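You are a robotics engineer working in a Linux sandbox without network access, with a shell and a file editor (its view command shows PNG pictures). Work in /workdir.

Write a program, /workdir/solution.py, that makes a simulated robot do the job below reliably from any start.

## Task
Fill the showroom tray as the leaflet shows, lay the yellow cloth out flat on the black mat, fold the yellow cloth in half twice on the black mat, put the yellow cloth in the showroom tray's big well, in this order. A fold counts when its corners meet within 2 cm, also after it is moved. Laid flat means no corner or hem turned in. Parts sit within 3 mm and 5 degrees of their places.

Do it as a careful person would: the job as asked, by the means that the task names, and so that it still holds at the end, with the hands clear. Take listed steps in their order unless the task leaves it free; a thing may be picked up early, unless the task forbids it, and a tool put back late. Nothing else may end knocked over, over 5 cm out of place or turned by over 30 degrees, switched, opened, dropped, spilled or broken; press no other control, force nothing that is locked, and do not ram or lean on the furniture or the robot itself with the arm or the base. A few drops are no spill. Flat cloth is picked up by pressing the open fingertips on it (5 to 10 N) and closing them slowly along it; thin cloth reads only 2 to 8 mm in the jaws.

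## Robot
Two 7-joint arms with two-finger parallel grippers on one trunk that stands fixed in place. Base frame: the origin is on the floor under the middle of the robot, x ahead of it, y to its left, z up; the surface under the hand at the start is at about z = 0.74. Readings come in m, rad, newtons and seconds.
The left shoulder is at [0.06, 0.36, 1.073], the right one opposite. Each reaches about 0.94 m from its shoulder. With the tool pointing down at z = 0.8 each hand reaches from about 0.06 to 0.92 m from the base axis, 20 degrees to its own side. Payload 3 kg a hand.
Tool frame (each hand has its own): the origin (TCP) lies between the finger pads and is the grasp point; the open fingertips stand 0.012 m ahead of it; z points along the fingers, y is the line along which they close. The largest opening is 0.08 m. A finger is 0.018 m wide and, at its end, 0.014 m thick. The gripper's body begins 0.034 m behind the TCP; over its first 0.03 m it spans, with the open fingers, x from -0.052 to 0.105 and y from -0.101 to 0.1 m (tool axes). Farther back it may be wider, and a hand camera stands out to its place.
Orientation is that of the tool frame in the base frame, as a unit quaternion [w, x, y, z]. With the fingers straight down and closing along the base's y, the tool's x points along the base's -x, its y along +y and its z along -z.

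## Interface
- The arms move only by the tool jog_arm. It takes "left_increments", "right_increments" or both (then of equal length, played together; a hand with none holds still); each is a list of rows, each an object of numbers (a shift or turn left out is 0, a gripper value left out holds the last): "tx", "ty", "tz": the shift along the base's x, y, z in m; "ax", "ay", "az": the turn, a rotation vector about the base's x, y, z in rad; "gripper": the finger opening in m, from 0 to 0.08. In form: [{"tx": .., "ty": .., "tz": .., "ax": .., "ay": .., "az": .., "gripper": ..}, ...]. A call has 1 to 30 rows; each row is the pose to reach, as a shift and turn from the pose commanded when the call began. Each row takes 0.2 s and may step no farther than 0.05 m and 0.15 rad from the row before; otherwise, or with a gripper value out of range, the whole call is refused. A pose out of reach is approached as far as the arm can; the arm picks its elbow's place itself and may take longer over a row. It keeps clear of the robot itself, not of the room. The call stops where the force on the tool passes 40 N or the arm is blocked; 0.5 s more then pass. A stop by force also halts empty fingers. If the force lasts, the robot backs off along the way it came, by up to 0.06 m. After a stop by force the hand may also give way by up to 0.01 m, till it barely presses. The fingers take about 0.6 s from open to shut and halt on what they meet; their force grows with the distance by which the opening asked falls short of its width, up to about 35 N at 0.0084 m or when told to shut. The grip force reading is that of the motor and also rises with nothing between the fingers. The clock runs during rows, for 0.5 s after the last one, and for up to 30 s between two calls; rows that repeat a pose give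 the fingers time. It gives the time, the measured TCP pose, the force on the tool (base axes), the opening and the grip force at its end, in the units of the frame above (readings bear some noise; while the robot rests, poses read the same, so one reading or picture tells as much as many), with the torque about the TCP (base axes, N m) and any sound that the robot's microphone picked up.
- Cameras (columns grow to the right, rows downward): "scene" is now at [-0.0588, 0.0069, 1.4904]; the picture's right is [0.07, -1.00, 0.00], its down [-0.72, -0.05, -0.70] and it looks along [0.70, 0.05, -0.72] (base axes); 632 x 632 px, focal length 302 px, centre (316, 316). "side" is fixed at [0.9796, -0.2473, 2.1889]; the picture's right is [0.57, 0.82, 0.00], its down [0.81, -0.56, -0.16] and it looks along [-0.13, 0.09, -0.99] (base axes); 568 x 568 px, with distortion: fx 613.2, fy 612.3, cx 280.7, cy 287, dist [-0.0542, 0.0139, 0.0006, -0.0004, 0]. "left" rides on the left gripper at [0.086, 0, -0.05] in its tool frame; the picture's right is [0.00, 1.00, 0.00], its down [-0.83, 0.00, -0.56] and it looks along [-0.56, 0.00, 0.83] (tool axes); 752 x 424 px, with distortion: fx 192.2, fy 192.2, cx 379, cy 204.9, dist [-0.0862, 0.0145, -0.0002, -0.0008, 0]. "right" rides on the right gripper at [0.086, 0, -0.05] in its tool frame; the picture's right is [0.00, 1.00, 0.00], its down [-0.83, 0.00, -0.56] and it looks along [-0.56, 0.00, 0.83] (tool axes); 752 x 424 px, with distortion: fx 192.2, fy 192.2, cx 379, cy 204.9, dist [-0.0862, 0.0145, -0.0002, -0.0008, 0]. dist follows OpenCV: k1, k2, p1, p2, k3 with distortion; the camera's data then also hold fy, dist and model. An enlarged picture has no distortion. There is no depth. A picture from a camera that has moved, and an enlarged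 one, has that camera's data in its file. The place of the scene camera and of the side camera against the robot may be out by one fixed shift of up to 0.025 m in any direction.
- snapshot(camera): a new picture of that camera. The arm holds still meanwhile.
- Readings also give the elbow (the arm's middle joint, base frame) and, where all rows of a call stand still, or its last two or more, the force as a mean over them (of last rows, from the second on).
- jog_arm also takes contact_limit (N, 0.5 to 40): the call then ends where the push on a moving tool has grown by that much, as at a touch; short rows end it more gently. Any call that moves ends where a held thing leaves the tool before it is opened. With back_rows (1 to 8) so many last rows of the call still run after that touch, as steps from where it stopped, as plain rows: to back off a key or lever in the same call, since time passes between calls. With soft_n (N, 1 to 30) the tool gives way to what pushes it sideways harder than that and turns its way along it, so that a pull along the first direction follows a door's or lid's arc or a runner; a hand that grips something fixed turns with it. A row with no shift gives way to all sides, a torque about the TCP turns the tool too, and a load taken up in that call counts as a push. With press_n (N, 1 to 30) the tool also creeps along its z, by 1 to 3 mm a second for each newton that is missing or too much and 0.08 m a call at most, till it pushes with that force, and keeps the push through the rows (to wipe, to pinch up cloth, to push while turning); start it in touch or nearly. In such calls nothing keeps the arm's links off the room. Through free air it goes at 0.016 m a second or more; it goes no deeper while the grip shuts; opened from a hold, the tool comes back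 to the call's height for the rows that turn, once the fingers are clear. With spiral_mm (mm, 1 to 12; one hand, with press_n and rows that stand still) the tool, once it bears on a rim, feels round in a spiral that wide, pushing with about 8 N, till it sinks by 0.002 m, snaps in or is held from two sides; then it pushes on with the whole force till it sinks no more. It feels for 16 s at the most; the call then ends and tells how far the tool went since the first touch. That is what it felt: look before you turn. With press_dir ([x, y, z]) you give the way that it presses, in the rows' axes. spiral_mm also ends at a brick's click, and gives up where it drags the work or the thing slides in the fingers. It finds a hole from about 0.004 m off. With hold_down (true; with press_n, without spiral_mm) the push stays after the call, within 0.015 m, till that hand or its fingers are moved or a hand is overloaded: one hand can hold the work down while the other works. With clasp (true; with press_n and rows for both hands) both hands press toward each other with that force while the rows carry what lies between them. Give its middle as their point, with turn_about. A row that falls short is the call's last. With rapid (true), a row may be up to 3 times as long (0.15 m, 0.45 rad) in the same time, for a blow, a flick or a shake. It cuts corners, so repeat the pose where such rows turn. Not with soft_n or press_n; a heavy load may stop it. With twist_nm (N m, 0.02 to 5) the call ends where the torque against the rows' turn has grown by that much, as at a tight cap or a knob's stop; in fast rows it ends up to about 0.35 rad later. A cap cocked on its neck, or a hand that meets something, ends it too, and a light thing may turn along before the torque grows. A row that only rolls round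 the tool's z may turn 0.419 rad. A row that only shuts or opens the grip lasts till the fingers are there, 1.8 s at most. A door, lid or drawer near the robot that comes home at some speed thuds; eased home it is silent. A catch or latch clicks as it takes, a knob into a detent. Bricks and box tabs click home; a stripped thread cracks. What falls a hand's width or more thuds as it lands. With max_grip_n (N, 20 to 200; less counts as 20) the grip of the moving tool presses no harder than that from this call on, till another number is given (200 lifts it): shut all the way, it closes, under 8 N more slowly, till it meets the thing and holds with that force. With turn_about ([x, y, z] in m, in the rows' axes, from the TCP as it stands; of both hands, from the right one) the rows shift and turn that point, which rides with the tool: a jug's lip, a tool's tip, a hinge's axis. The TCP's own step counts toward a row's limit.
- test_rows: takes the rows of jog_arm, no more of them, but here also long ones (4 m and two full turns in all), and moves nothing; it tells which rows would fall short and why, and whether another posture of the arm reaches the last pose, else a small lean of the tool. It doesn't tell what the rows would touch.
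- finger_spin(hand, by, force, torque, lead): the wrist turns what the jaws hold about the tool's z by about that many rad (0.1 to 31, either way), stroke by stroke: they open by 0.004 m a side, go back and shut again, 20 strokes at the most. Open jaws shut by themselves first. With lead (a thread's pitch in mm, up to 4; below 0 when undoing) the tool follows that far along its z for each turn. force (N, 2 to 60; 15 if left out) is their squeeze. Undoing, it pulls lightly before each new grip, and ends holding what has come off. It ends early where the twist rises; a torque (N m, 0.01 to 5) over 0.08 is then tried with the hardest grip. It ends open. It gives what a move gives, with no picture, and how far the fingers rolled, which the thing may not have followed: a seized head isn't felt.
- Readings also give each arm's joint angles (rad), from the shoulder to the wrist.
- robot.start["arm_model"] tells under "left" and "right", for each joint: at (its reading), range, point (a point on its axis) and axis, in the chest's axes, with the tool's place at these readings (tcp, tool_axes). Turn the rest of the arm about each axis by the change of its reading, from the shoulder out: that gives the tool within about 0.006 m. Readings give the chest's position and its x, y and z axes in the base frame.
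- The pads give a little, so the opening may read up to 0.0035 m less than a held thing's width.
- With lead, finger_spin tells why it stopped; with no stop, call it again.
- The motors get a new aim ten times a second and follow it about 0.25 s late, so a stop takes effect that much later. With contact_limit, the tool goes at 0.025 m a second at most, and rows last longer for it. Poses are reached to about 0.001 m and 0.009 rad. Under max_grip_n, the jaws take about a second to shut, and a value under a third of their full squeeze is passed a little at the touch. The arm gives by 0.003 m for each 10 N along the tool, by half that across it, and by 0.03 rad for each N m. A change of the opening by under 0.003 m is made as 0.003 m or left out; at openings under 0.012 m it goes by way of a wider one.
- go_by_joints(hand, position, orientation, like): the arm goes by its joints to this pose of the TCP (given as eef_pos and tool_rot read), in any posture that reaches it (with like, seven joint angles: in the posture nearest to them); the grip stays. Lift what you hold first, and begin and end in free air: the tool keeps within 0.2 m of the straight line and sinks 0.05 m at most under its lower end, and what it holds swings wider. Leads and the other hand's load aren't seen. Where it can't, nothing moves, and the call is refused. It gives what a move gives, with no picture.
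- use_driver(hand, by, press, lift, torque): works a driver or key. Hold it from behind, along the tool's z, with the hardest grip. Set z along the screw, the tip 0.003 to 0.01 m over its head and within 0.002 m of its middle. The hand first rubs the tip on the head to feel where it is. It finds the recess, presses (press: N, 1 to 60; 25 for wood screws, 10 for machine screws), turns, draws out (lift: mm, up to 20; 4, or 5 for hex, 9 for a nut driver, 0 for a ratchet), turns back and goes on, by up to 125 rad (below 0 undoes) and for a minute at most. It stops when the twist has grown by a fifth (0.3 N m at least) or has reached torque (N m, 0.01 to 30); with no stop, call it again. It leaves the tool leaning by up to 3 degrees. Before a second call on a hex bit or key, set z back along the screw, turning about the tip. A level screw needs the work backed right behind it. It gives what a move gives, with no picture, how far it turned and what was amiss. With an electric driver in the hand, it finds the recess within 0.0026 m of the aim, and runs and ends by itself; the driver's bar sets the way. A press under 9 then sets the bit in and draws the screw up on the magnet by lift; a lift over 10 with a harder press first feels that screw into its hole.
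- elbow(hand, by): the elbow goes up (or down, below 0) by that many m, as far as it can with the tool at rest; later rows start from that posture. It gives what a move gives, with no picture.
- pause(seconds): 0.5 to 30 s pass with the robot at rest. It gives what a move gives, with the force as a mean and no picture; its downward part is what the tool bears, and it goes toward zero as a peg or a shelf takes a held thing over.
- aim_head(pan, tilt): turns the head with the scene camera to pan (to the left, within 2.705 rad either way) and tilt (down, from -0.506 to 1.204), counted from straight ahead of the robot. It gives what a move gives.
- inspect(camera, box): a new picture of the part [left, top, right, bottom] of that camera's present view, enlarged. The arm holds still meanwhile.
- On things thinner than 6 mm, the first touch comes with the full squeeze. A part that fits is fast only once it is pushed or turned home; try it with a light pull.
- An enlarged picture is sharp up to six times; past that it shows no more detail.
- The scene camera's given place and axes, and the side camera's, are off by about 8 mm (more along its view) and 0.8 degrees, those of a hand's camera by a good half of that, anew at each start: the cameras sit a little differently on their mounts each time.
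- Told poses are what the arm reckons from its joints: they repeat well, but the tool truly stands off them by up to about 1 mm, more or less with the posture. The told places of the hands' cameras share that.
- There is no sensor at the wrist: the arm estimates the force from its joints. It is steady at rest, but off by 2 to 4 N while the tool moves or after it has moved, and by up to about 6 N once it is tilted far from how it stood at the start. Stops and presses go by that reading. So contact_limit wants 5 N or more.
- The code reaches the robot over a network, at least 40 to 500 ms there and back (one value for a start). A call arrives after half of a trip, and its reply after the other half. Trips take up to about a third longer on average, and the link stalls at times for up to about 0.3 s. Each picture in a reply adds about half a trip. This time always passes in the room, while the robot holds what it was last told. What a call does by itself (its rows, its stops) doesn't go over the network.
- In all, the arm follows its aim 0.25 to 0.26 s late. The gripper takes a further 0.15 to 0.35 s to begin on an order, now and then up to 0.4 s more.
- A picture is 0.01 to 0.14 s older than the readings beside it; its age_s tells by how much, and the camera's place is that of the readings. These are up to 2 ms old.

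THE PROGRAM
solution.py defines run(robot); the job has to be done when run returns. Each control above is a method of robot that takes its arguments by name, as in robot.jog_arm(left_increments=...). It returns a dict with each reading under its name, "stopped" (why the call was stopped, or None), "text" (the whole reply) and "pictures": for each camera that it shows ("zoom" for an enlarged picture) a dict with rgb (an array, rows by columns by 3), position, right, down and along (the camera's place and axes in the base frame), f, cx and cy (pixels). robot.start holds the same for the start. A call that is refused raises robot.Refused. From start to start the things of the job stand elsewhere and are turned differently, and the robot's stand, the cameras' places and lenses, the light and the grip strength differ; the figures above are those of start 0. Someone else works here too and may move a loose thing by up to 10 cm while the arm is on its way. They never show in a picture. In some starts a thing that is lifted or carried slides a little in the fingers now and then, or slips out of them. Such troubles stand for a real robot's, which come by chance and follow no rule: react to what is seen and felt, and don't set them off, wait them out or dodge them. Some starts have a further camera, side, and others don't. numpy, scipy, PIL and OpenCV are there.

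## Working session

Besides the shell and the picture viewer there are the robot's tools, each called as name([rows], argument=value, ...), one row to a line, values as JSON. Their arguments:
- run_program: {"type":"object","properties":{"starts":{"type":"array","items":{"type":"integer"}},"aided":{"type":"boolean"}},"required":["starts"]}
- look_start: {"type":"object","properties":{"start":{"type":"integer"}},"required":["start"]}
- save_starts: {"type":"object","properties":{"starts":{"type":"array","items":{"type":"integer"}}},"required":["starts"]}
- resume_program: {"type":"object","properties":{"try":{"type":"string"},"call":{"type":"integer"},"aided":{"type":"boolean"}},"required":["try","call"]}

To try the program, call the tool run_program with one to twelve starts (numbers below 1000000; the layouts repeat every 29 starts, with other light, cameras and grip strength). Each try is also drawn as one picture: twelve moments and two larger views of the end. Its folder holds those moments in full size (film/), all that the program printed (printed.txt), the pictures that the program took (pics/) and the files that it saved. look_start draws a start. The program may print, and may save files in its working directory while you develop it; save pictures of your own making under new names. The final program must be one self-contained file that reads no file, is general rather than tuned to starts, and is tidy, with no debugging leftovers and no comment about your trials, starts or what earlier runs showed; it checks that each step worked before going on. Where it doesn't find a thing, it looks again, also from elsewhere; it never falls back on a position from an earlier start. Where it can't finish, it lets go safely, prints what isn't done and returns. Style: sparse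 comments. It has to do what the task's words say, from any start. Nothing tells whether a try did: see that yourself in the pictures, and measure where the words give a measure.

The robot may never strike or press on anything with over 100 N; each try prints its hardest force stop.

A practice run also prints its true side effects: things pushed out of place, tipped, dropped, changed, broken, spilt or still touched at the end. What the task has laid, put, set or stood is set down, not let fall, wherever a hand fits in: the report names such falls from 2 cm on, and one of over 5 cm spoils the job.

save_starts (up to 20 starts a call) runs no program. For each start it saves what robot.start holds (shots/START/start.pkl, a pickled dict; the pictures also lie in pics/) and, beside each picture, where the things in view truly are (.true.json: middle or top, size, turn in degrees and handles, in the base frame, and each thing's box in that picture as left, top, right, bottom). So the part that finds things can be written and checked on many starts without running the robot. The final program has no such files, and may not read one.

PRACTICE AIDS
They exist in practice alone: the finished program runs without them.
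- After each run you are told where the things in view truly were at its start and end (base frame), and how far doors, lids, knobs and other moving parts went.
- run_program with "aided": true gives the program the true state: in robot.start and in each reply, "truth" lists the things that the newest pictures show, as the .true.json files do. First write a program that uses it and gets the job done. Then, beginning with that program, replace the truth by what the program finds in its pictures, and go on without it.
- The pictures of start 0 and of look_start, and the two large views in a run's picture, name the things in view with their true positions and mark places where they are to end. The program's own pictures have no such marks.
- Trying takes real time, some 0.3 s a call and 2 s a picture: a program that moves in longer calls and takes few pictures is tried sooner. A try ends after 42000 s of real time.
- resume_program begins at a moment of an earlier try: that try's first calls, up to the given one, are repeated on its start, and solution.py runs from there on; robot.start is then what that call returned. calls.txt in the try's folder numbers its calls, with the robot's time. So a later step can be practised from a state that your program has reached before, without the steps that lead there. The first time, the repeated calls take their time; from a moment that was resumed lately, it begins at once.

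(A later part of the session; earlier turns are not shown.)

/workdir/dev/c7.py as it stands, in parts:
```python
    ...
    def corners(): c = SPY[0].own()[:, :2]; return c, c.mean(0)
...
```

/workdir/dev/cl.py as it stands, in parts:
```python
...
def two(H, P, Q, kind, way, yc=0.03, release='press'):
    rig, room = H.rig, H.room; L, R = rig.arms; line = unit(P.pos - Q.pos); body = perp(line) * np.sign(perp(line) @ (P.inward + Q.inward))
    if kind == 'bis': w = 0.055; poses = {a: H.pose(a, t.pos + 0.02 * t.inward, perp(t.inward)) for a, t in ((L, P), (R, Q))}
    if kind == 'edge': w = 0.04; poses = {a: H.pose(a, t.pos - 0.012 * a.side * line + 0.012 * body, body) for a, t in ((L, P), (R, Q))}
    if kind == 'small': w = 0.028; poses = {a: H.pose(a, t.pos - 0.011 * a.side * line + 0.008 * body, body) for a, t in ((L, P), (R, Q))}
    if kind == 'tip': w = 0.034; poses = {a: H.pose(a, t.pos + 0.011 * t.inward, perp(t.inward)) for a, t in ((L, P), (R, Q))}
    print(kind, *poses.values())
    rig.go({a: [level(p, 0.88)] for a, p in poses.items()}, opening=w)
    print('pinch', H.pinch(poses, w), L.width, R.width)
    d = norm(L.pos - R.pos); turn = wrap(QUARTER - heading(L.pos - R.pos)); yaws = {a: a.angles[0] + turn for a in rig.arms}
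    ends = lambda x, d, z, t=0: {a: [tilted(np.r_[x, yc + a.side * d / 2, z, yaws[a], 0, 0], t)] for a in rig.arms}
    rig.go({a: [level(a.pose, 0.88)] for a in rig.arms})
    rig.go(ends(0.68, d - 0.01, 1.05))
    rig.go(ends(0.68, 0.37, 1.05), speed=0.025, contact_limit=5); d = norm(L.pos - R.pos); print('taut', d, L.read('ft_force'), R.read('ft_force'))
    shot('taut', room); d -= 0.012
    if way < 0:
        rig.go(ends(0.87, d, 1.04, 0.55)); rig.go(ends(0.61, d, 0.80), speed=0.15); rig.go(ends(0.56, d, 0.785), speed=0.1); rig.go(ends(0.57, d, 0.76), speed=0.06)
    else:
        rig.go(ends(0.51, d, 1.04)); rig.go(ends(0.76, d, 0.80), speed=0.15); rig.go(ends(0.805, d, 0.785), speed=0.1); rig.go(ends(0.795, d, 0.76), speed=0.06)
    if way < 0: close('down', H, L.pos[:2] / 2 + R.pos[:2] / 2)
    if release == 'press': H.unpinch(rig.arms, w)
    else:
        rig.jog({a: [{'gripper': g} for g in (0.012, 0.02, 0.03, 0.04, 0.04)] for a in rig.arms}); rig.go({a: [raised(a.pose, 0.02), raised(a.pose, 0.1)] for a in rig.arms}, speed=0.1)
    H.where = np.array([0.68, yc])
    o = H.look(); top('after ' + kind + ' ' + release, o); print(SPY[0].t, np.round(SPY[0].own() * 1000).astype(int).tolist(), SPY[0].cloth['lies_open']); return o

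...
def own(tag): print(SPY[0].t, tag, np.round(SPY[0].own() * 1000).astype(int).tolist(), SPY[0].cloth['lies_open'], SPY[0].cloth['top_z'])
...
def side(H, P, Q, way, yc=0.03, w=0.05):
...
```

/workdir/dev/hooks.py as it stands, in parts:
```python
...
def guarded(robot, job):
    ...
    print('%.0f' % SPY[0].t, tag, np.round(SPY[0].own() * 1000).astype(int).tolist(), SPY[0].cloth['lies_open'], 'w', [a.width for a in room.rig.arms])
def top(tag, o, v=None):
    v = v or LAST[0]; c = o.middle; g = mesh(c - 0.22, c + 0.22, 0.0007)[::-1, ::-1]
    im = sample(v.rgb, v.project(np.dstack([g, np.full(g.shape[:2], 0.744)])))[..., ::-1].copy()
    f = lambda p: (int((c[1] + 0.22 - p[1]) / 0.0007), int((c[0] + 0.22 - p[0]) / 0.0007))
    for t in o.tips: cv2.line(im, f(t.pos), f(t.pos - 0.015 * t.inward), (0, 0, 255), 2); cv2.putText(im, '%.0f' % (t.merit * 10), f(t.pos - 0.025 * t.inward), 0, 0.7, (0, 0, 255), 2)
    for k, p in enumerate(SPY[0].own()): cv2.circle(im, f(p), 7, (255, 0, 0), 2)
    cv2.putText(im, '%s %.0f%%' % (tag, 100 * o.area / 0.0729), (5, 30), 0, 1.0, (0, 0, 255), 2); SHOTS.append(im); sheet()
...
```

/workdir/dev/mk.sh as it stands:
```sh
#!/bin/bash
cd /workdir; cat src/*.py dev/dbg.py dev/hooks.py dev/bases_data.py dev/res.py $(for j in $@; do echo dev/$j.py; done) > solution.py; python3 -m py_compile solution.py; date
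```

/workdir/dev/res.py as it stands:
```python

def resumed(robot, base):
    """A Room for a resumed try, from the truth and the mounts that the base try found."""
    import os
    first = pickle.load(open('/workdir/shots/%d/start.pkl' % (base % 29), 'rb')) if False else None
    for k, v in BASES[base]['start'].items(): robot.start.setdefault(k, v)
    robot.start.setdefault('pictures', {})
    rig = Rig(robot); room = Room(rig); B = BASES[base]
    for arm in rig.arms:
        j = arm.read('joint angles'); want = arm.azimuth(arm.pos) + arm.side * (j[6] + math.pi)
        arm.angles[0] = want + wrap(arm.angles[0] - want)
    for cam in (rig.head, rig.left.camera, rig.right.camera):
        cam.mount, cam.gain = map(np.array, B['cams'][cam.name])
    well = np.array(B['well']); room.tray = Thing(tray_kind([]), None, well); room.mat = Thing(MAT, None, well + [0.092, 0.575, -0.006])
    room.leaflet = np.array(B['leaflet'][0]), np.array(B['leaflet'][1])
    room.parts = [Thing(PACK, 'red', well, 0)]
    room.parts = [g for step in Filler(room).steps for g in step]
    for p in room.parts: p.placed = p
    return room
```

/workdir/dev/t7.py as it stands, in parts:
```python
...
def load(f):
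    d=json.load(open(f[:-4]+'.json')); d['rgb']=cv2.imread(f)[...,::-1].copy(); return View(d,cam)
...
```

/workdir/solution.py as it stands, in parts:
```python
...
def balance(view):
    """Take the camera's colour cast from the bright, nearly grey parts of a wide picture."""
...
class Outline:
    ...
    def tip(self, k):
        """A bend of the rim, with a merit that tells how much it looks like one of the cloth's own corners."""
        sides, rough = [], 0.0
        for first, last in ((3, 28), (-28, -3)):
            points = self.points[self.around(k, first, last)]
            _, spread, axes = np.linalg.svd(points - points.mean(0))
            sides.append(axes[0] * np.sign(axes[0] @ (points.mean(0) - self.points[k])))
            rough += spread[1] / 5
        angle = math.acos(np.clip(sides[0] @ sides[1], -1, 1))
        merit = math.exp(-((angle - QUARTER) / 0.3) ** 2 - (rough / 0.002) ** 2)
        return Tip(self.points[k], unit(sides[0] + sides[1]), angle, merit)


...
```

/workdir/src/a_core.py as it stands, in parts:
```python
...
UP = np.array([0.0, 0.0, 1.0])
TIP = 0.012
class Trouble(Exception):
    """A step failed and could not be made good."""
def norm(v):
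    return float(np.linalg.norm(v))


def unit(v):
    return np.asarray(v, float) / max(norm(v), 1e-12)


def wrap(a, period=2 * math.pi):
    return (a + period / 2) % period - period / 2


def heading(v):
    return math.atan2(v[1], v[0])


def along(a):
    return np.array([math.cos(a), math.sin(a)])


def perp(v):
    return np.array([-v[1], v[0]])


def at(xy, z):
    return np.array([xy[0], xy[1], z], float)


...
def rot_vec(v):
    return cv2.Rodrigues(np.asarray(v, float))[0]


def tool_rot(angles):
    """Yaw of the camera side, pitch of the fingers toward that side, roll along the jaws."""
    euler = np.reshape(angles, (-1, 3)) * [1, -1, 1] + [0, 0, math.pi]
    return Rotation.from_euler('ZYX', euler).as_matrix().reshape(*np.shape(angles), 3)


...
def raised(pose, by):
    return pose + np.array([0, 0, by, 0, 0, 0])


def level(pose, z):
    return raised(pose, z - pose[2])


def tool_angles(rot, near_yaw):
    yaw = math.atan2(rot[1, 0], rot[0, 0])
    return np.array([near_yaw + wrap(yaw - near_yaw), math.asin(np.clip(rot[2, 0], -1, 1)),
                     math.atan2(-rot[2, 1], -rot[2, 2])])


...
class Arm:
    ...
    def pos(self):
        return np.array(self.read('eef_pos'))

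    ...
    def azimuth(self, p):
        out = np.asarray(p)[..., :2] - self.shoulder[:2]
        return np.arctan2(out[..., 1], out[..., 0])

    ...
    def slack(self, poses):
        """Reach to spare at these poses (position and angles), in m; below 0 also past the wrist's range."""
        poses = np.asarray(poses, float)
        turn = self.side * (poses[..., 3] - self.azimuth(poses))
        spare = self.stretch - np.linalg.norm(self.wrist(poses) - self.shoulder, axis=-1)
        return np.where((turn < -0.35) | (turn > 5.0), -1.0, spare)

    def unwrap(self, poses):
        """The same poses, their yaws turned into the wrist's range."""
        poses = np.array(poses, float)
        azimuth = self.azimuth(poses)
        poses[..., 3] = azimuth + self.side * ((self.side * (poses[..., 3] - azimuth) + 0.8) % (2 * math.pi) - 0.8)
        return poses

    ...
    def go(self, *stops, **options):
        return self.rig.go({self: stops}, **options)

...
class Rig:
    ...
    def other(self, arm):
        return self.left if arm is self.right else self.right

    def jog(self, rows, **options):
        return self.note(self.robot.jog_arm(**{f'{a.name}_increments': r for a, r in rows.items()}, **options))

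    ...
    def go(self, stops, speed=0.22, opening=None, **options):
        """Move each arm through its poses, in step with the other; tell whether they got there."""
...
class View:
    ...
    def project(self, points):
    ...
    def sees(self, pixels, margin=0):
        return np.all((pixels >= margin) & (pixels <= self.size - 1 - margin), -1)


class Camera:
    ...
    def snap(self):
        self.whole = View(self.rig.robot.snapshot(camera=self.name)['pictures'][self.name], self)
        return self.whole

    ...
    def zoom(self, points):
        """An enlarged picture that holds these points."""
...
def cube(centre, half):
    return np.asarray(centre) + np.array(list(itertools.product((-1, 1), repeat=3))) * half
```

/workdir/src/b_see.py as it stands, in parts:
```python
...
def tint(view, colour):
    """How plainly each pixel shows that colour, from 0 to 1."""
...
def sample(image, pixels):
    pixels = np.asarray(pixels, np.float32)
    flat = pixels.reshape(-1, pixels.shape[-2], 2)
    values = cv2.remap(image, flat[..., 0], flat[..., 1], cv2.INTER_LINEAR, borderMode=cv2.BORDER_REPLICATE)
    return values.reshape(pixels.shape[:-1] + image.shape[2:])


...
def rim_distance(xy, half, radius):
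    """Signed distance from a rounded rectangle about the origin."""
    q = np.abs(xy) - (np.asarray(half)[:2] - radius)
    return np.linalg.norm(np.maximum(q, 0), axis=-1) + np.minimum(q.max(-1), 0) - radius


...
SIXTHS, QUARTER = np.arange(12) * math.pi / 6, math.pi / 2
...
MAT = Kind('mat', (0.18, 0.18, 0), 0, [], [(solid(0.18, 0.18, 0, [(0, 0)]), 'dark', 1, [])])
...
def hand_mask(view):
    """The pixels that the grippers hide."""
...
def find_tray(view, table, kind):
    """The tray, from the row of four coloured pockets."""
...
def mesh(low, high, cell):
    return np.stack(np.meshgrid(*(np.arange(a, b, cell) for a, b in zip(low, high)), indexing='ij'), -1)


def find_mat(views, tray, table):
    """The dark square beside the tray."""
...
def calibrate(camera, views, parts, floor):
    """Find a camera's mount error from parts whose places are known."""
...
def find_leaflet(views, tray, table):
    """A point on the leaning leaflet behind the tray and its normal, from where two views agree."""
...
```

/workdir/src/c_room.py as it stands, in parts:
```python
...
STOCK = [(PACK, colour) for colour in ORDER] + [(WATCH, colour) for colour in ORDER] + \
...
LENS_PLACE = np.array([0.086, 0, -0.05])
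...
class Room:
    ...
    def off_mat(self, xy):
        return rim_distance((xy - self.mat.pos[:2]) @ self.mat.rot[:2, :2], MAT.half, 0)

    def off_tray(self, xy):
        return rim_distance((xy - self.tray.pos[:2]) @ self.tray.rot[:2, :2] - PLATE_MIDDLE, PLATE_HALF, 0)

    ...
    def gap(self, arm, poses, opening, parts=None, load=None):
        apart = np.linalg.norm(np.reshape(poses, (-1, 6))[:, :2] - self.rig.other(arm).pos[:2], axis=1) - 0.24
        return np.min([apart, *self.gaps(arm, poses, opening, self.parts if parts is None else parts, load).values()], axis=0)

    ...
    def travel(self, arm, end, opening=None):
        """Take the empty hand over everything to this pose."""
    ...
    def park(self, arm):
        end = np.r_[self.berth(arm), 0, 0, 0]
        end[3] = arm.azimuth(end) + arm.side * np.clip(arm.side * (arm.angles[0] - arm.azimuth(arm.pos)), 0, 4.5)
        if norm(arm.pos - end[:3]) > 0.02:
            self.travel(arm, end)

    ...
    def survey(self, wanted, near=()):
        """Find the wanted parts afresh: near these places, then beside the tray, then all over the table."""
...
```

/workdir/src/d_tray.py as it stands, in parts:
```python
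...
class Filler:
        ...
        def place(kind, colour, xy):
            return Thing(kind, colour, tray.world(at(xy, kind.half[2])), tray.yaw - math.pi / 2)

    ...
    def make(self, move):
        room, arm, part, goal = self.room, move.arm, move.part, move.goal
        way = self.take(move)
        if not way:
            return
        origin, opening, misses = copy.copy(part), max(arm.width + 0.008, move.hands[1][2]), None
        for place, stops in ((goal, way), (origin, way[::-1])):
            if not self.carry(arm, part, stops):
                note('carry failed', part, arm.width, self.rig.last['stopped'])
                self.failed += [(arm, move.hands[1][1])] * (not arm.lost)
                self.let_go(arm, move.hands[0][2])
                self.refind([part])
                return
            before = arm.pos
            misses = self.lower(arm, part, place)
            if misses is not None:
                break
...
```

View /workdir/tmp/heaps.png

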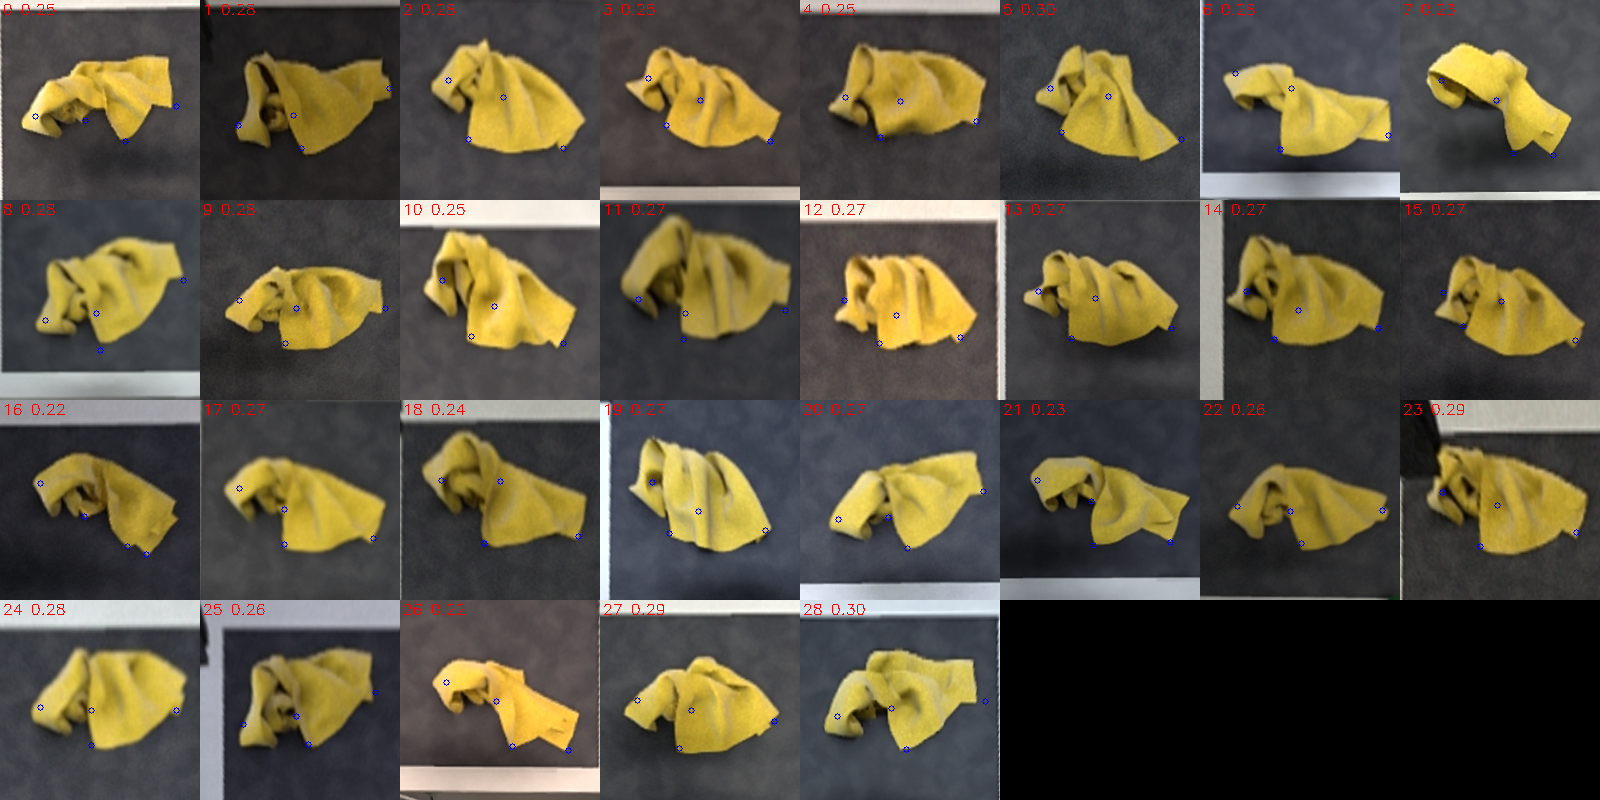

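View /workdir/tmp/m2.png

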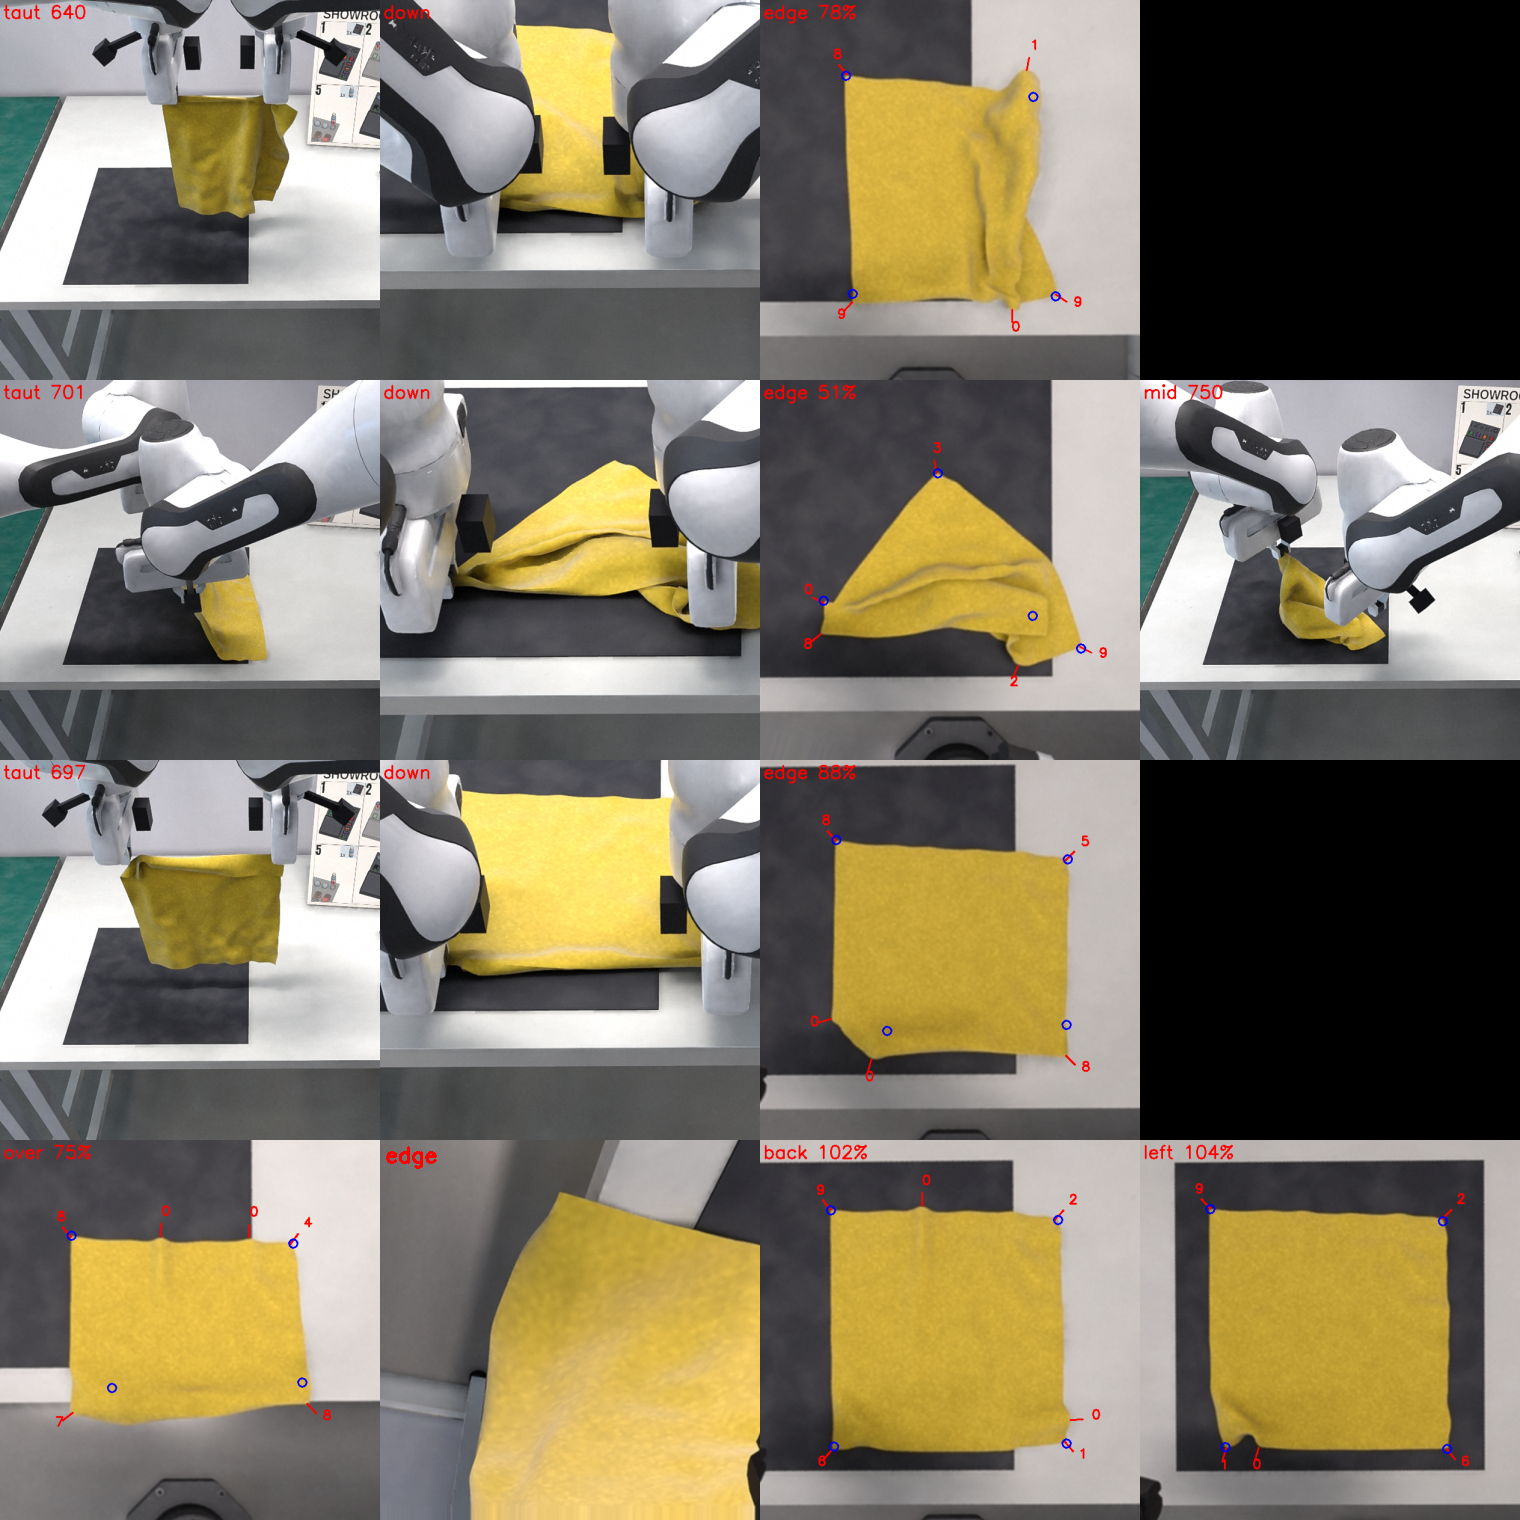

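```bash
cd /workdir && cp src/e_cloth.py dev/e_cloth_old.txt && cat > src/e_cloth.py <<'E'


# ---------------------------------------------------------------- seeing the cloth

SIDE, CELL, FRINGE = 0.27, 0.001, 0.002
AHEAD, LEFT = np.eye(2)
Tip = collections.namedtuple('Tip', 'pos inward merit index')


class Outline:
    """The rim of the yellow area that a view shows at this height, anticlockwise in steps of a millimetre."""

    def __init__(self, view, z, middle):
        grid = mesh(middle - 0.33, middle + 0.33, CELL)
        pixels = view.project(np.dstack([grid, np.full(grid.shape[:2], z)]))
        shown = view.sees(pixels, 1) & (sample(hand_mask(view), pixels) == 0)
        mask = ((sample(tint(view, 'yellow'), pixels) > 0.5) & shown).astype(np.uint8)
        mask = cv2.morphologyEx(mask, cv2.MORPH_CLOSE, np.ones((3, 3), np.uint8))
        rims = cv2.findContours(mask, cv2.RETR_EXTERNAL, cv2.CHAIN_APPROX_NONE)[0]
        rim = max(rims, key=cv2.contourArea, default=np.zeros((1, 1, 2), np.int32))
        self.z, self.area = z, cv2.contourArea(rim) * CELL ** 2
        self.found = self.area > 0.004
        if not self.found:
            return
        self.middle = grid[cv2.drawContours(0 * mask, [rim], 0, 1, cv2.FILLED) > 0].mean(0)
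        self.whole = ndimage.binary_erosion(shown, iterations=3)[rim[:, 0, 1], rim[:, 0, 0]].mean() > 0.98
        loop = grid[rim[:, 0, 1], rim[:, 0, 0]][np.arange(-1, len(rim))]
        run = np.r_[0, np.cumsum(np.linalg.norm(np.diff(ndimage.gaussian_filter1d(loop, 1, axis=0), axis=0), axis=1))]
        self.points = np.stack([np.interp(np.arange(0, run[-1], CELL), run, loop[:, k]) for k in range(2)], -1)
        self.tips = [self.tip(k) for k in self.bends()]
        self.corners = self.quad()
        self.sides = np.linalg.norm(self.corners - np.roll(self.corners, -1, axis=0), axis=1) - 2 * FRINGE
        frame = np.linspace(self.corners, np.roll(self.corners, -1, axis=0), 100).reshape(-1, 2)
        gaps = np.linalg.norm(frame[:, None] - self.points, axis=-1)
        self.flaw = max(gaps.min(0).max(), gaps.min(1).max())

    def stretch(self, first, last):
        return self.points[np.arange(first, last + 1) % len(self.points)]

    def bends(self):
        back, ahead = (np.roll(self.points, n, axis=0) - self.points for n in (14, -14))
        turn = np.arctan2(ahead[:, 0] * back[:, 1] - ahead[:, 1] * back[:, 0], -(ahead * back).sum(1))
        return np.flatnonzero((turn > 0.5) & (turn == ndimage.maximum_filter1d(turn, 25, mode='wrap')))

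    def tip(self, k):
        """A bend of the rim, with a merit that tells how much it looks like one of the cloth's own corners."""
        sides, rough = [], 0.0
        for points in (self.stretch(k + 3, k + 28), self.stretch(k - 28, k - 3)):
            _, spread, axes = np.linalg.svd(points - points.mean(0))
            sides.append(axes[0] * np.sign(axes[0] @ (points.mean(0) - self.points[k])))
            rough += spread[1] / 5
        blunt = math.acos(np.clip(sides[0] @ sides[1], -1, 1)) - QUARTER
        merit = math.exp(-(blunt / (0.4 if blunt > 0 else 1.0)) ** 2 - (rough / 0.003) ** 2)
        return Tip(self.points[k], unit(sides[0] + sides[1]), merit, k)

    def quad(self):
        """The corners (near right, far right, far left, near left) of four straight sides laid to the rim."""
        box = cv2.boxPoints(cv2.minAreaRect((self.points / CELL).astype(np.float32))) * CELL
        box = np.array(sorted(box, key=lambda p: heading(p - box.mean(0))), float)
        lines = []
        for a, b in zip(box, np.roll(box, -1, axis=0)):
            way, depth = (self.points - a) @ (b - a) / norm(b - a) ** 2, (self.points - a) @ perp(unit(b - a))
            near = (np.abs(way - 0.5) < 0.42) & (depth < 0.03)
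            if near.sum() < 30:
                return box
            ends = np.polyval(np.polyfit(way[near], depth[near], 1), [[0], [1]]) * perp(unit(b - a)) + [a, b]
            lines.append(np.cross(*np.c_[ends, [1, 1]]))
        meets = np.cross(np.roll(lines, 1, axis=0), lines)
        return meets[:, :2] / meets[:, 2:]

    def edge_point(self, direction, start=None):
        """Where a line from the middle leaves the cloth in this direction."""
        offsets = self.points - (self.middle if start is None else start)
        return self.points[np.argmax(offsets @ direction - 30 * np.abs(offsets @ perp(direction)))] - FRINGE * direction

    def still_in(self, view, spot):
        """Whether this newer view shows the rim near that spot in the same place."""
        chords = np.roll(self.points, -15, axis=0) - np.roll(self.points, 15, axis=0)
        inward = perp(chords.T).T / np.linalg.norm(chords, axis=1, keepdims=True)
        probes = self.points + 0.012 * np.array([inward, -inward])
        pixels = view.project(np.dstack([probes, np.full(probes.shape[:2], self.z)]))
        shown = (view.sees(pixels, 2) & (sample(hand_mask(view), pixels) == 0)).all(0)
        shown &= np.linalg.norm(self.points - spot, axis=1) < 0.17
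        inside, outside = sample(tint(view, 'yellow'), pixels)[:, shown] > 0.5
        return np.sum(~inside | outside) <= 0.2 * shown.sum()


def front_edge(view, mat, table):
    """How far ahead the table begins: at the first big change of colour on this side of the mat."""
    grid = mesh(mat.pos[:2] - [MAT.half[0] + 0.15, 0.15], mat.pos[:2] + [-MAT.half[0] - 0.006, 0.15], 0.002)[::-1]
    pixels = view.project(np.dstack([grid, np.full(grid.shape[:2], table)]))
    colours = sample(view.rgb, pixels).astype(float)
    change = np.linalg.norm(colours - np.median(colours[:5], axis=(0, 1)), axis=-1)
    clear = view.sees(pixels, 1) & (sample(hand_mask(view), pixels) == 0) & (sample(tint(view, 'yellow'), pixels) < 0.3)
    steps = np.flatnonzero(((change > 35) & clear).sum(1) > 0.6 * clear.sum(1))
    return grid[steps[0], 0, 0] if len(steps) else None


# ---------------------------------------------------------------- handling the cloth

class Hands:
    """Moves with cloth in the fingers. A grip is the fingertips' offset from the held middle, and the hand's angles."""

    def __init__(self, room):
        self.room, self.rig = room, room.rig
        self.surface = room.mat.pos[2]

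    def toe(self, arm, spot, yaw, pitches):
        """The pose with the fingertips' lowest edge on this spot, at the first of these pitches in reach."""
        for pitch in pitches:
            toe = tool_rot([yaw, pitch, 0]) @ [-0.009 * np.sign(pitch), 0, TIP]
            pose = arm.unwrap(np.r_[at(spot, self.surface + 0.001) - toe, yaw, pitch, 0])
            if min(arm.slack([pose, raised(pose, 0.05)])) > 0.008:
                return pose
        return None

    def held(self, grips, middle, rise, tilt=0 * UP):
        """Poses for these grips; a hand leans toward its shoulder as far as it must to get there."""
        poses = {}
        for arm, (offset, angles) in grips.items():
            point, axis = at(middle + offset, self.surface + rise), at(perp(along(arm.azimuth(middle + offset))), 0)
            for lean in np.arange(0, 0.31 + min(3 * rise, 0.4), 0.05):
                rot = rot_vec(-lean * axis) @ rot_vec(tilt) @ tool_rot(angles)
                poses[arm] = [np.r_[point - TIP * rot[:, 2], tool_angles(rot, angles[0])]]
                if arm.slack(poses[arm][0]) > 0.015:
                    break
        return poses

    def grips(self, arms):
        """The held middle and the grips, as the hands stand."""
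        tips = {arm: (arm.pos + TIP * arm.rot[:, 2])[:2] for arm in arms}
        middle = np.mean(list(tips.values()), axis=0)
        return middle, {arm: (tips[arm] - middle, arm.angles.copy()) for arm in arms}

    def press(self, arms, openings, force, drift=(0, 0)):
        rows = [{'gripper': float(w), 'tx': float(drift[0] * w), 'ty': float(drift[1] * w)} for w in openings]
        for arm in arms:
            arm.opening = float(openings[-1])
        return self.rig.jog(dict.fromkeys(arms, rows), press_n=force, press_dir=[0, 0, -1], max_grip_n=200)

    def rise(self, arms, by=0.1):
        return self.rig.go({arm: [raised(arm.pose, min(by, 0.02)), raised(arm.pose, by)] for arm in arms}, speed=0.1)

    def touch_down(self, cloth, poses, opening, force):
        """Press the open fingertips on the cloth at these poses, unless it has moved or the way is blocked."""
        room, rig = self.room, self.rig
        for arm in rig.arms:
            if arm not in poses:
                room.park(arm)
        for arm, pose in poses.items():
            apart = at(arm.side * 0.12 * LEFT * (len(poses) - 1), 0.13)
            if not room.travel(arm, pose + np.r_[apart, 0, 0, 0], opening):
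                return False
        if not rig.go({arm: [raised(pose, 0.06)] for arm, pose in poses.items()}, opening=opening):
            return False
        arm = next(iter(poses))
        if cloth and not cloth.still_in(arm.camera.snap(), poses[arm][:2]):
            note('the cloth has moved')
            return False
        if not rig.go({arm: [raised(pose, 0.006)] for arm, pose in poses.items()}, speed=0.07):
            return False
        return not self.press(poses, [opening] * 5, force)['stopped']

    def pinch(self, cloth, poses, opening=0.04, force=7):
        """Gather the top layer between the fingertips; tell whether every hand has it."""
        if not self.touch_down(cloth, poses, opening, force):
            return False
        if self.press(poses, np.r_[np.arange(opening, 0, -0.005)[1:], 0, 0, 0], force)['stopped']:
            self.press(poses, [0] * 4, force)
        self.rise(poses, 0.012)
        note('pinched', *[arm.width for arm in poses])
        if all(map(self.holds, poses)):
            return True
        self.smooth_out(poses)
        return False

    @staticmethod
    def holds(arm):
        return 0.0008 < arm.width < 0.02

    def smooth_out(self, arms, way=(0, 0)):
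        """Let go with the fingertips pressed down, which irons out the pinched ruck (toward that way)."""
        self.rig.go({arm: [level(arm.pose, self.surface + TIP + 0.007)] for arm in arms}, speed=0.05)
        self.press(arms, [0, 0, 0], 6)
        self.press(arms, np.r_[np.linspace(0.012, 0.052, 6), 0.052, 0.052], 6, np.multiply(way, 0.5))
        self.rise(arms)

    def let_go(self, arms):
        self.rig.jog({arm: [{'gripper': w} for w in (0.012, 0.02, 0.025, 0.025, 0.025)] for arm in arms})
        for arm in arms:
            arm.opening = 0.025
        self.rise(arms)

    def carry(self, grips, *stops, **options):
        """Take the held cloth through these (middle, rise, tilt); if that fails, put it down on the mat."""
        path = [self.held(grips, *stop) for stop in stops]
        arrived = self.rig.go({arm: [poses[arm][0] for poses in path] for arm in grips}, **options)
        if all(map(self.holds, grips)) and (arrived or 'contact_limit' in options):
            return True
        note('carry failed', self.rig.last['stopped'], *[arm.width for arm in grips])
        self.put_down(list(grips))
        return False

    def put_down(self, arms):
        if any(map(self.holds, arms)):
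            middle, grips = self.grips(arms)
            spot = self.room.tray.pos[:2] + [0.03, 0.37]
            high = max(arms[0].pos[2] - self.surface, 0.3 * (middle[1] < spot[1] - 0.15))
            for stop in ((middle, high), (spot + 0.08 * AHEAD, high), (spot, 0.015)):
                self.rig.go(self.held(grips, *stop), speed=0.12)
        self.let_go(arms)

    def lay(self, grips, end, way, length, tilt):
        """Lay the hanging cloth out behind the hands, which go that way to the end."""
        tilt = tilt * at(perp(way), 0)
        return self.carry(grips, (end - (length + 0.04) * way, length + 0.01, tilt), speed=0.15) and \
            self.carry(grips, (end - 0.04 * way, 0.022, tilt / (1 + (length > 0.2))), speed=0.11) and \
            self.carry(grips, (end, 0.009, tilt * (length < 0.2)), speed=0.06)

    def slide(self, cloth, spot, shift, opening=0.07, pitches=(0, 0.15, 0.3, 0.45, 0.6)):
        """Draw the cloth along under the open fingertips."""
        options = [(arm, [self.toe(arm, p, heading(shift) + turn, [pitch]) for p in (spot, spot + shift)])
                   for pitch in pitches for arm in self.rig.arms for turn in (0, math.pi)]
        arm, (start, end) = next((way for way in options if all(pose is not None for pose in way[1])), (None, (0, 0)))
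        if arm is None or not self.touch_down(cloth, {arm: start}, opening, 5):
            note('no slide', arm and arm.name)
            return False
        arm.go(arm.pose + np.r_[shift, 0, 0, 0, 0], speed=min(0.05, 1.5 * norm(shift)), press_n=5, press_dir=[0, 0, -1])
        return self.rise([arm], 0.06)


class Folder(Hands):
    def __init__(self, room):
        super().__init__(room)
        self.where, self.front = room.mat.pos[:2], None
        self.home = room.mat.pos[:2] - 0.03
        self.bench = np.array([room.mat.pos[0] - 0.05, max(0.02, room.tray.pos[1] + 0.3)])
        self.folds = self.rounds = 0
        self.chance = np.random.default_rng(0)

    # -- looking

    def view_of(self, spot):
        """A picture from straight above, clear of the fingers."""
        room = self.room
        arm = self.rig.left if spot[1] > room.tray.pos[1] + 0.2 else self.rig.right
        for hand in self.rig.arms:
            if hand.pos[2] < self.surface + 0.08:
                self.rise([hand])
        room.park(self.rig.other(arm))
        yaw = arm.azimuth(spot)
        eye = at(spot - 0.1 * along(yaw), self.surface + 0.35)
        room.travel(arm, np.r_[eye - tool_rot([yaw, 0.6, 0]) @ LENS_PLACE, yaw, 0.6, 0], 0.08)
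        return arm.camera.zoom(cube(at(spot, self.surface), [0.24, 0.24, 0]))

    def look(self):
        room = self.room
        for self.where in (self.where, room.mat.pos[:2], self.bench, room.tray.pos[:2]):
            for _ in range(3):
                view = self.view_of(self.where)
                cloth = Outline(view, room.floor(self.where) + 0.004, self.where)
                self.front = self.front or front_edge(view, room.mat, room.table)
                if not cloth.found:
                    break
                off, self.where = norm(cloth.middle - self.where), cloth.middle
                if cloth.whole and off < 0.1:
                    break
            if cloth.found:
                note('look', cloth, self)
                return cloth
        raise Trouble('the cloth was not found')

    # -- laying it flat

    def pairs(self, cloth):
        """Ways to take two tips of the cloth: (merit, spots for the left and the right hand, side that they lie on)."""
        for a, b in itertools.permutations(cloth.tips, 2):
            line, span = unit(a.pos - b.pos), norm(a.pos - b.pos)
            way = np.sign((cloth.middle - a.pos) @ perp(line))
            spots = [tip.pos + 0.024 * tip.inward + 0.008 * way * perp(line) for tip in (a, b)]
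            if norm(spots[0] - spots[1]) < 0.095 or abs(wrap(heading(spots[0] - spots[1]) - 1.75)) > 1.0:
                continue
            first, last = (a.index, b.index)[::-int(way)]
            between = cloth.stretch(first, last + len(cloth.points) * (last < first))
            bulge = np.max((a.pos - between) @ perp(line) * way)
            merit = a.merit + b.merit + 3 * min(span, SIDE) - 25 * max(0.0, span - 0.29) - 15 * bulge - 0.3 * (way > 0)
            yield merit + self.chance.normal(0, 0.12 * max(0, self.rounds - 2)), spots, way

    def spread(self, cloth):
        """Take two tips, pull the cloth taut between them and lay it out."""
        rig, arms = self.rig, self.rig.arms
        self.rounds += 1
        pairs = sorted(self.pairs(cloth), key=lambda pair: -pair[0])
        for merit, spots, way in pairs:
            line = spots[0] - spots[1]
            poses = {arm: self.toe(arm, spot, heading(arm.side * line), (0, -0.3)[int(norm(line) < 0.19):])
                     for arm, spot in zip(arms, spots)}
            if all(pose is not None for pose in poses.values()):
                break
            if abs(np.mean(spots, axis=0)[1] - self.bench[1]) > 0.06:
                return self.move(cloth, self.bench - cloth.middle)
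        else:
            return self.fetch(cloth)
        note('pair', round(merit, 2), *spots, way)
        if not self.pinch(None, poses):
            return None
        middle, grips = self.grips(arms)

        def apart(width):
            return {arm: (arm.side * width / 2 * LEFT, np.array([arm.side * QUARTER, -0.3 * (norm(line) < 0.19), 0]))
                    for arm in arms}

        if not (self.carry(grips, (middle, 0.12), speed=0.15) and
                self.carry(apart(2 * norm(grips[rig.left][0]) - 0.003), (self.bench, 0.3)) and
                self.carry(apart(0.36), (self.bench, 0.3), speed=0.025, contact_limit=5)):
            return None
        width = 2 * norm(self.grips(arms)[1][rig.left][0]) - 0.008
        note('taut', width)
        full = way < 0 and 0.2 < width < SIDE
        end = np.array([self.front - 0.03, self.home[1]]) if full else \
            np.array([self.front + 0.06 if way < 0 else self.front + 0.25, self.bench[1]])
        self.where = end - 0.11 * way * AHEAD
        if self.lay(apart(width), end, way * AHEAD, 0.25, 0.6 * (way < 0)):
            return self.let_go(arms) if full else self.smooth_out(arms, way * AHEAD)
        return None

    def move(self, cloth, shift):
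        """Draw the whole cloth along by its leading side."""
        spot = cloth.edge_point(unit(shift)) - 0.025 * unit(shift)
        if self.slide(None, spot, shift):
            self.where = cloth.middle + shift
        else:
            self.fetch(cloth)

    def fetch(self, cloth):
        """Lift the cloth by one point and put it down where both hands get at it."""
        spots = [tip.pos + 0.026 * tip.inward for tip in sorted(cloth.tips, key=lambda tip: -tip.merit)]
        for spot, arm, turn in itertools.product([cloth.middle, *spots], self.rig.arms, (0, 0.8, 1.6, 2.4)):
            pose = self.toe(arm, spot, arm.azimuth(spot) + arm.side * turn, (0, 0.3, 0.6))
            if pose is None:
                continue
            pose[2] += self.room.floor(spot) - self.room.table
            if self.room.gap(arm, raised(pose, 0.004), 0.04)[0] > 0.001:
                middle, grips = None, None
                if self.pinch(None, {arm: pose}):
                    middle, grips = self.grips([arm])
                    self.where = self.bench
                    if self.carry(grips, (middle, 0.32), speed=0.12) and \
                            self.lay(grips, self.bench - 0.08 * AHEAD, -AHEAD, 0.18, 0):
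                        self.let_go([arm])
                return
        raise Trouble('the cloth is out of reach')

    # -- folding

    def fold_once(self, cloth):
        """Lift the flat cloth by the middles of its side hems, and lay it down doubled."""
        near_right, far_right, far_left, near_left = cloth.corners
        across = unit(far_left + near_left - far_right - near_right)
        middles = (far_left + near_left) / 2, (far_right + near_right) / 2
        poses = {}
        for arm, middle in zip(self.rig.arms, middles):
            spot = cloth.edge_point(arm.side * across, middle) - arm.side * 0.008 * across
            spot += perp(across) * ((middle - spot) @ perp(across))
            poses[arm] = self.toe(arm, spot, heading(arm.side * across), (0, -0.15, -0.3))
        if any(pose is None for pose in poses.values()):
            return self.move(cloth, self.home - 0.01 - cloth.middle)
        if not self.pinch(cloth, poses):
            return None
        middle, grips = self.grips(poses)
        end = np.array([self.room.mat.pos[0] - MAT.half[0] + 0.025, self.home[1]])
        square = {arm: (arm.side * norm(offset) * LEFT, np.array([arm.side * QUARTER, angles[1], 0]))
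                  for arm, (offset, angles) in grips.items()}
        self.folds, self.where = 1, end + 0.07 * AHEAD
        if self.carry(grips, (middle, 0.145), speed=0.12) and self.lay(square, end, -AHEAD, SIDE / 2, 0.3):
            self.let_go(poses)
        return None

    def fold_again(self, cloth):
        """Lift the strip by the middles of its fold and of its lower hem, and lay it down doubled."""
        left, right = self.rig.arms
        near_right, far_right, far_left, near_left = cloth.corners
        ahead = -perp(unit(far_left + near_left - far_right - near_right))
        middle, yaw = cloth.corners.mean(0), heading(ahead)
        peel = self.toe(left, cloth.edge_point(ahead, middle) - 0.012 * ahead, yaw, (-0.3, -0.15))
        if peel is None or not self.touch_down(cloth, {left: peel}, 0.04, 5):
            return
        left.go(left.pose - np.r_[0.013 * ahead, 0, 0, 0, 0], speed=0.02, press_n=5, press_dir=[0, 0, -1])
        self.rise([left])
        cloth = self.look()
        poses = {left: self.toe(left, cloth.edge_point(ahead, middle) - 0.003 * ahead, yaw, (-0.3, -0.15)),
                 right: self.toe(right, cloth.edge_point(-ahead, middle) + 0.004 * ahead, yaw, (0.5, 0.65))}
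        if any(pose is None for pose in poses.values()) or not self.pinch(cloth, poses):
            return
        middle, grips = self.grips(poses)
        end = np.array([middle[0], max(0.1, self.room.mat.pos[1] - MAT.half[1] + 0.02)])
        self.folds, self.where = 2, end + 0.07 * LEFT
        if self.carry(grips, (middle, 0.145), speed=0.1) and self.lay(grips, end, -perp(ahead), SIDE / 2, 0.2):
            self.let_go(poses)

    def stow(self, cloth):
        """Lift the packet by its closed corner and lay it along the diagonal of the big well."""
        arm, tray = self.rig.right, self.room.tray
        inward = unit(cloth.corners[2] - cloth.corners[0])
        pose = self.toe(arm, cloth.edge_point(-inward, cloth.corners[0]) + 0.012 * inward, heading(inward), (0.3, 0.45, 0.6))
        if pose is None or not self.pinch(cloth, {arm: raised(pose, 0.002)}, 0.06, 5):
            return
        middle, grips = self.grips([arm])
        way = along(tray.yaw + 1.5 * QUARTER)
        turned = {arm: (0 * way, arm.angles + [wrap(heading(-way) - arm.angles[0]), 0, 0])}
        end, floor = tray.pos[:2] + 0.075 * way, tray.pos[2] - self.surface
        self.where = tray.pos[:2]
        if self.carry(grips, (middle, 0.22), speed=0.1) and self.carry(turned, (end - 0.185 * way, floor + 0.213), speed=0.15) and \
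                self.carry(turned, (end - 0.18 * way, floor + 0.178), (end - 0.04 * way, floor + 0.028), (end, floor + 0.009), speed=0.08):
            self.let_go([arm])

    # -- the whole

    @staticmethod
    def measures(cloth, depth, width, short, long, flaw):
        """Whether the cloth lies as a neat rectangle of this size, square to the robot."""
        off = cloth.sides - [depth, width, depth, width]
        return -short < off.min() and off.max() < long and cloth.flaw < flaw and \
            abs(heading(cloth.corners[1] - cloth.corners[0])) < 0.3

    def on_mat(self, cloth):
        return self.room.off_mat(cloth.points).max() < 0

    def in_well(self, cloth):
        tray = self.room.tray
        return rim_distance((cloth.points - tray.pos[:2]) @ tray.rot[:2, :2], (0.087, 0.089), 0).max() < 0.006

    def finish(self):
        for _ in range(24):
            cloth = self.look()
            if self.folds == 2 and self.measures(cloth, SIDE / 2, SIDE / 2, 0.025, 0.025, 0.03):
                if self.in_well(cloth):
                    return
                if self.on_mat(cloth):
                    self.stow(cloth)
                    continue
            if self.folds and self.measures(cloth, SIDE / 2, SIDE, 0.015, 0.015, 0.015) and self.on_mat(cloth):
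                self.fold_again(cloth)
                continue
            self.folds = 0
            if self.room.off_tray(cloth.points).min() < 0:
                self.fetch(cloth)
            elif cloth.points[:, 0].min() < self.front + 0.004:
                self.move(cloth, max(0.06, self.home[0] + SIDE / 2 - cloth.edge_point(AHEAD)[0]) * AHEAD)
            elif not self.measures(cloth, SIDE, SIDE, 0.012, 0.02, 0.009):
                self.spread(cloth)
            elif not self.on_mat(cloth):
                self.move(cloth, self.home - cloth.middle)
            else:
                self.fold_once(cloth)
        raise Trouble('the cloth would not come right')
E
cat > dev/m_cloth.py <<'E'

def gaps4():
    c = SPY[0].own(); return np.round([norm(c[i] - c[j]) * 1000 for i, j in ((0, 1), (1, 2), (2, 3), (3, 0), (0, 2), (1, 3))]).astype(int)
_note = note
def note(tag, *a):
    if tag == 'look':
        o, F = a; c = SPY[0].cloth
        print('%.0f' % SPY[0].t, 'LOOK f%d' % F.folds, '%.0f%%' % (o.area / 0.000729), 'at', np.round(o.middle * 1000).astype(int), 'sides', np.round(o.sides * 1000).astype(int), 'flaw %.0f' % (o.flaw * 1000), '| open', c['lies_open'], 'gaps', gaps4(), 'top', c['top_z'])
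        top('%d' % SPY[0].t, o)
    else: _note(tag, *a)
def wrapped(name):
    plain = getattr(Folder, name)
    def f(self, *a, **k):
        print('%.0f' % SPY[0].t, ' >', name, *[np.round(x, 3) for x in a if isinstance(x, np.ndarray)]); r = plain(self, *a, **k)
        if STOP and name == STOP[0]: self.look(); raise Trouble('stop')
        return r
    setattr(Folder, name, f)
STOP = []
for _n in ('spread', 'move', 'fetch', 'fold_once', 'fold_again', 'stow'): wrapped(_n)
def quick(robot):
    rig = Rig(robot); room = Room(rig)
    room.find_tray(); room.find_leaflet()
    room.survey(STOCK); room.calibrate(); room.find_mat()
    return room
E
cat > dev/k1.py <<'E'

def job(robot):
    room = resumed(robot, 75); F = Folder(room); F.finish(); print('front', F.front); return 'done'
def run(robot): guarded(robot, job)
E
sed -i 's/^def top(tag, o, v=None):/def top(tag, o, v=None):/' dev/hooks.py; dev/mk.sh m_cloth k1
```

```text
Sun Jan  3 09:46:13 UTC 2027
```

```bash
cd /workdir && cat > dev/pairs.py <<'E'
import sys; sys.path.insert(0,'/workdir')
import pickle,cv2,numpy as np,json,types
import solution as S
ims=[]
for s in range(29):
    d=pickle.load(open(f'/workdir/shots/{s}/start.pkl','rb'))
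    rig=S.Rig(types.SimpleNamespace(start=d)); v=rig.left.camera.whole; S.balance(v)
    T=json.load(open(f'/workdir/shots/{s}/pics/000_scene.true.json')); T=T if isinstance(T,list) else T['things']
    c=[t for t in T if 'cloth' in t['name']][0]; m=np.array(c['centre'])
    o=S.Outline(v,0.747,m[:2])
    F=types.SimpleNamespace(chance=np.random.default_rng(0),rounds=0)
    P=sorted(S.Folder.pairs(F,o),key=lambda p:-p[0])
    g=np.stack(np.meshgrid(m[0]+np.linspace(.16,-.16,200),m[1]+np.linspace(.16,-.16,200),indexing='ij'),-1)
    im=S.sample(v.rgb,v.project(np.dstack([g,np.full((200,200),.747)])))[...,::-1].copy()
    f=lambda q:(int((m[1]+.16-q[1])/.0016),int((m[0]+.16-q[0])/.0016))
    for q in c['own_corners']: cv2.circle(im,f(q),3,(255,0,0),1)
    for t in o.tips: cv2.putText(im,'%.0f'%(t.merit*10),f(t.pos-0.012*t.inward),0,.4,(255,255,255),1)
    if P: cv2.line(im,f(P[0][1][0]),f(P[0][1][1]),(0,0,255),2)
    cv2.putText(im,'%d %.2f %d'%(s,P[0][0] if P else 0,P[0][2] if P else 0),(2,14),0,.5,(0,0,255),1); ims.append(im)
ims+= [0*ims[0]]*3
cv2.imwrite('/workdir/tmp/m1.png',np.vstack([np.hstack(ims[k:k+8]) for k in range(0,32,8)]))
E
python3 dev/pairs.py
```

```text
(no output)
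```

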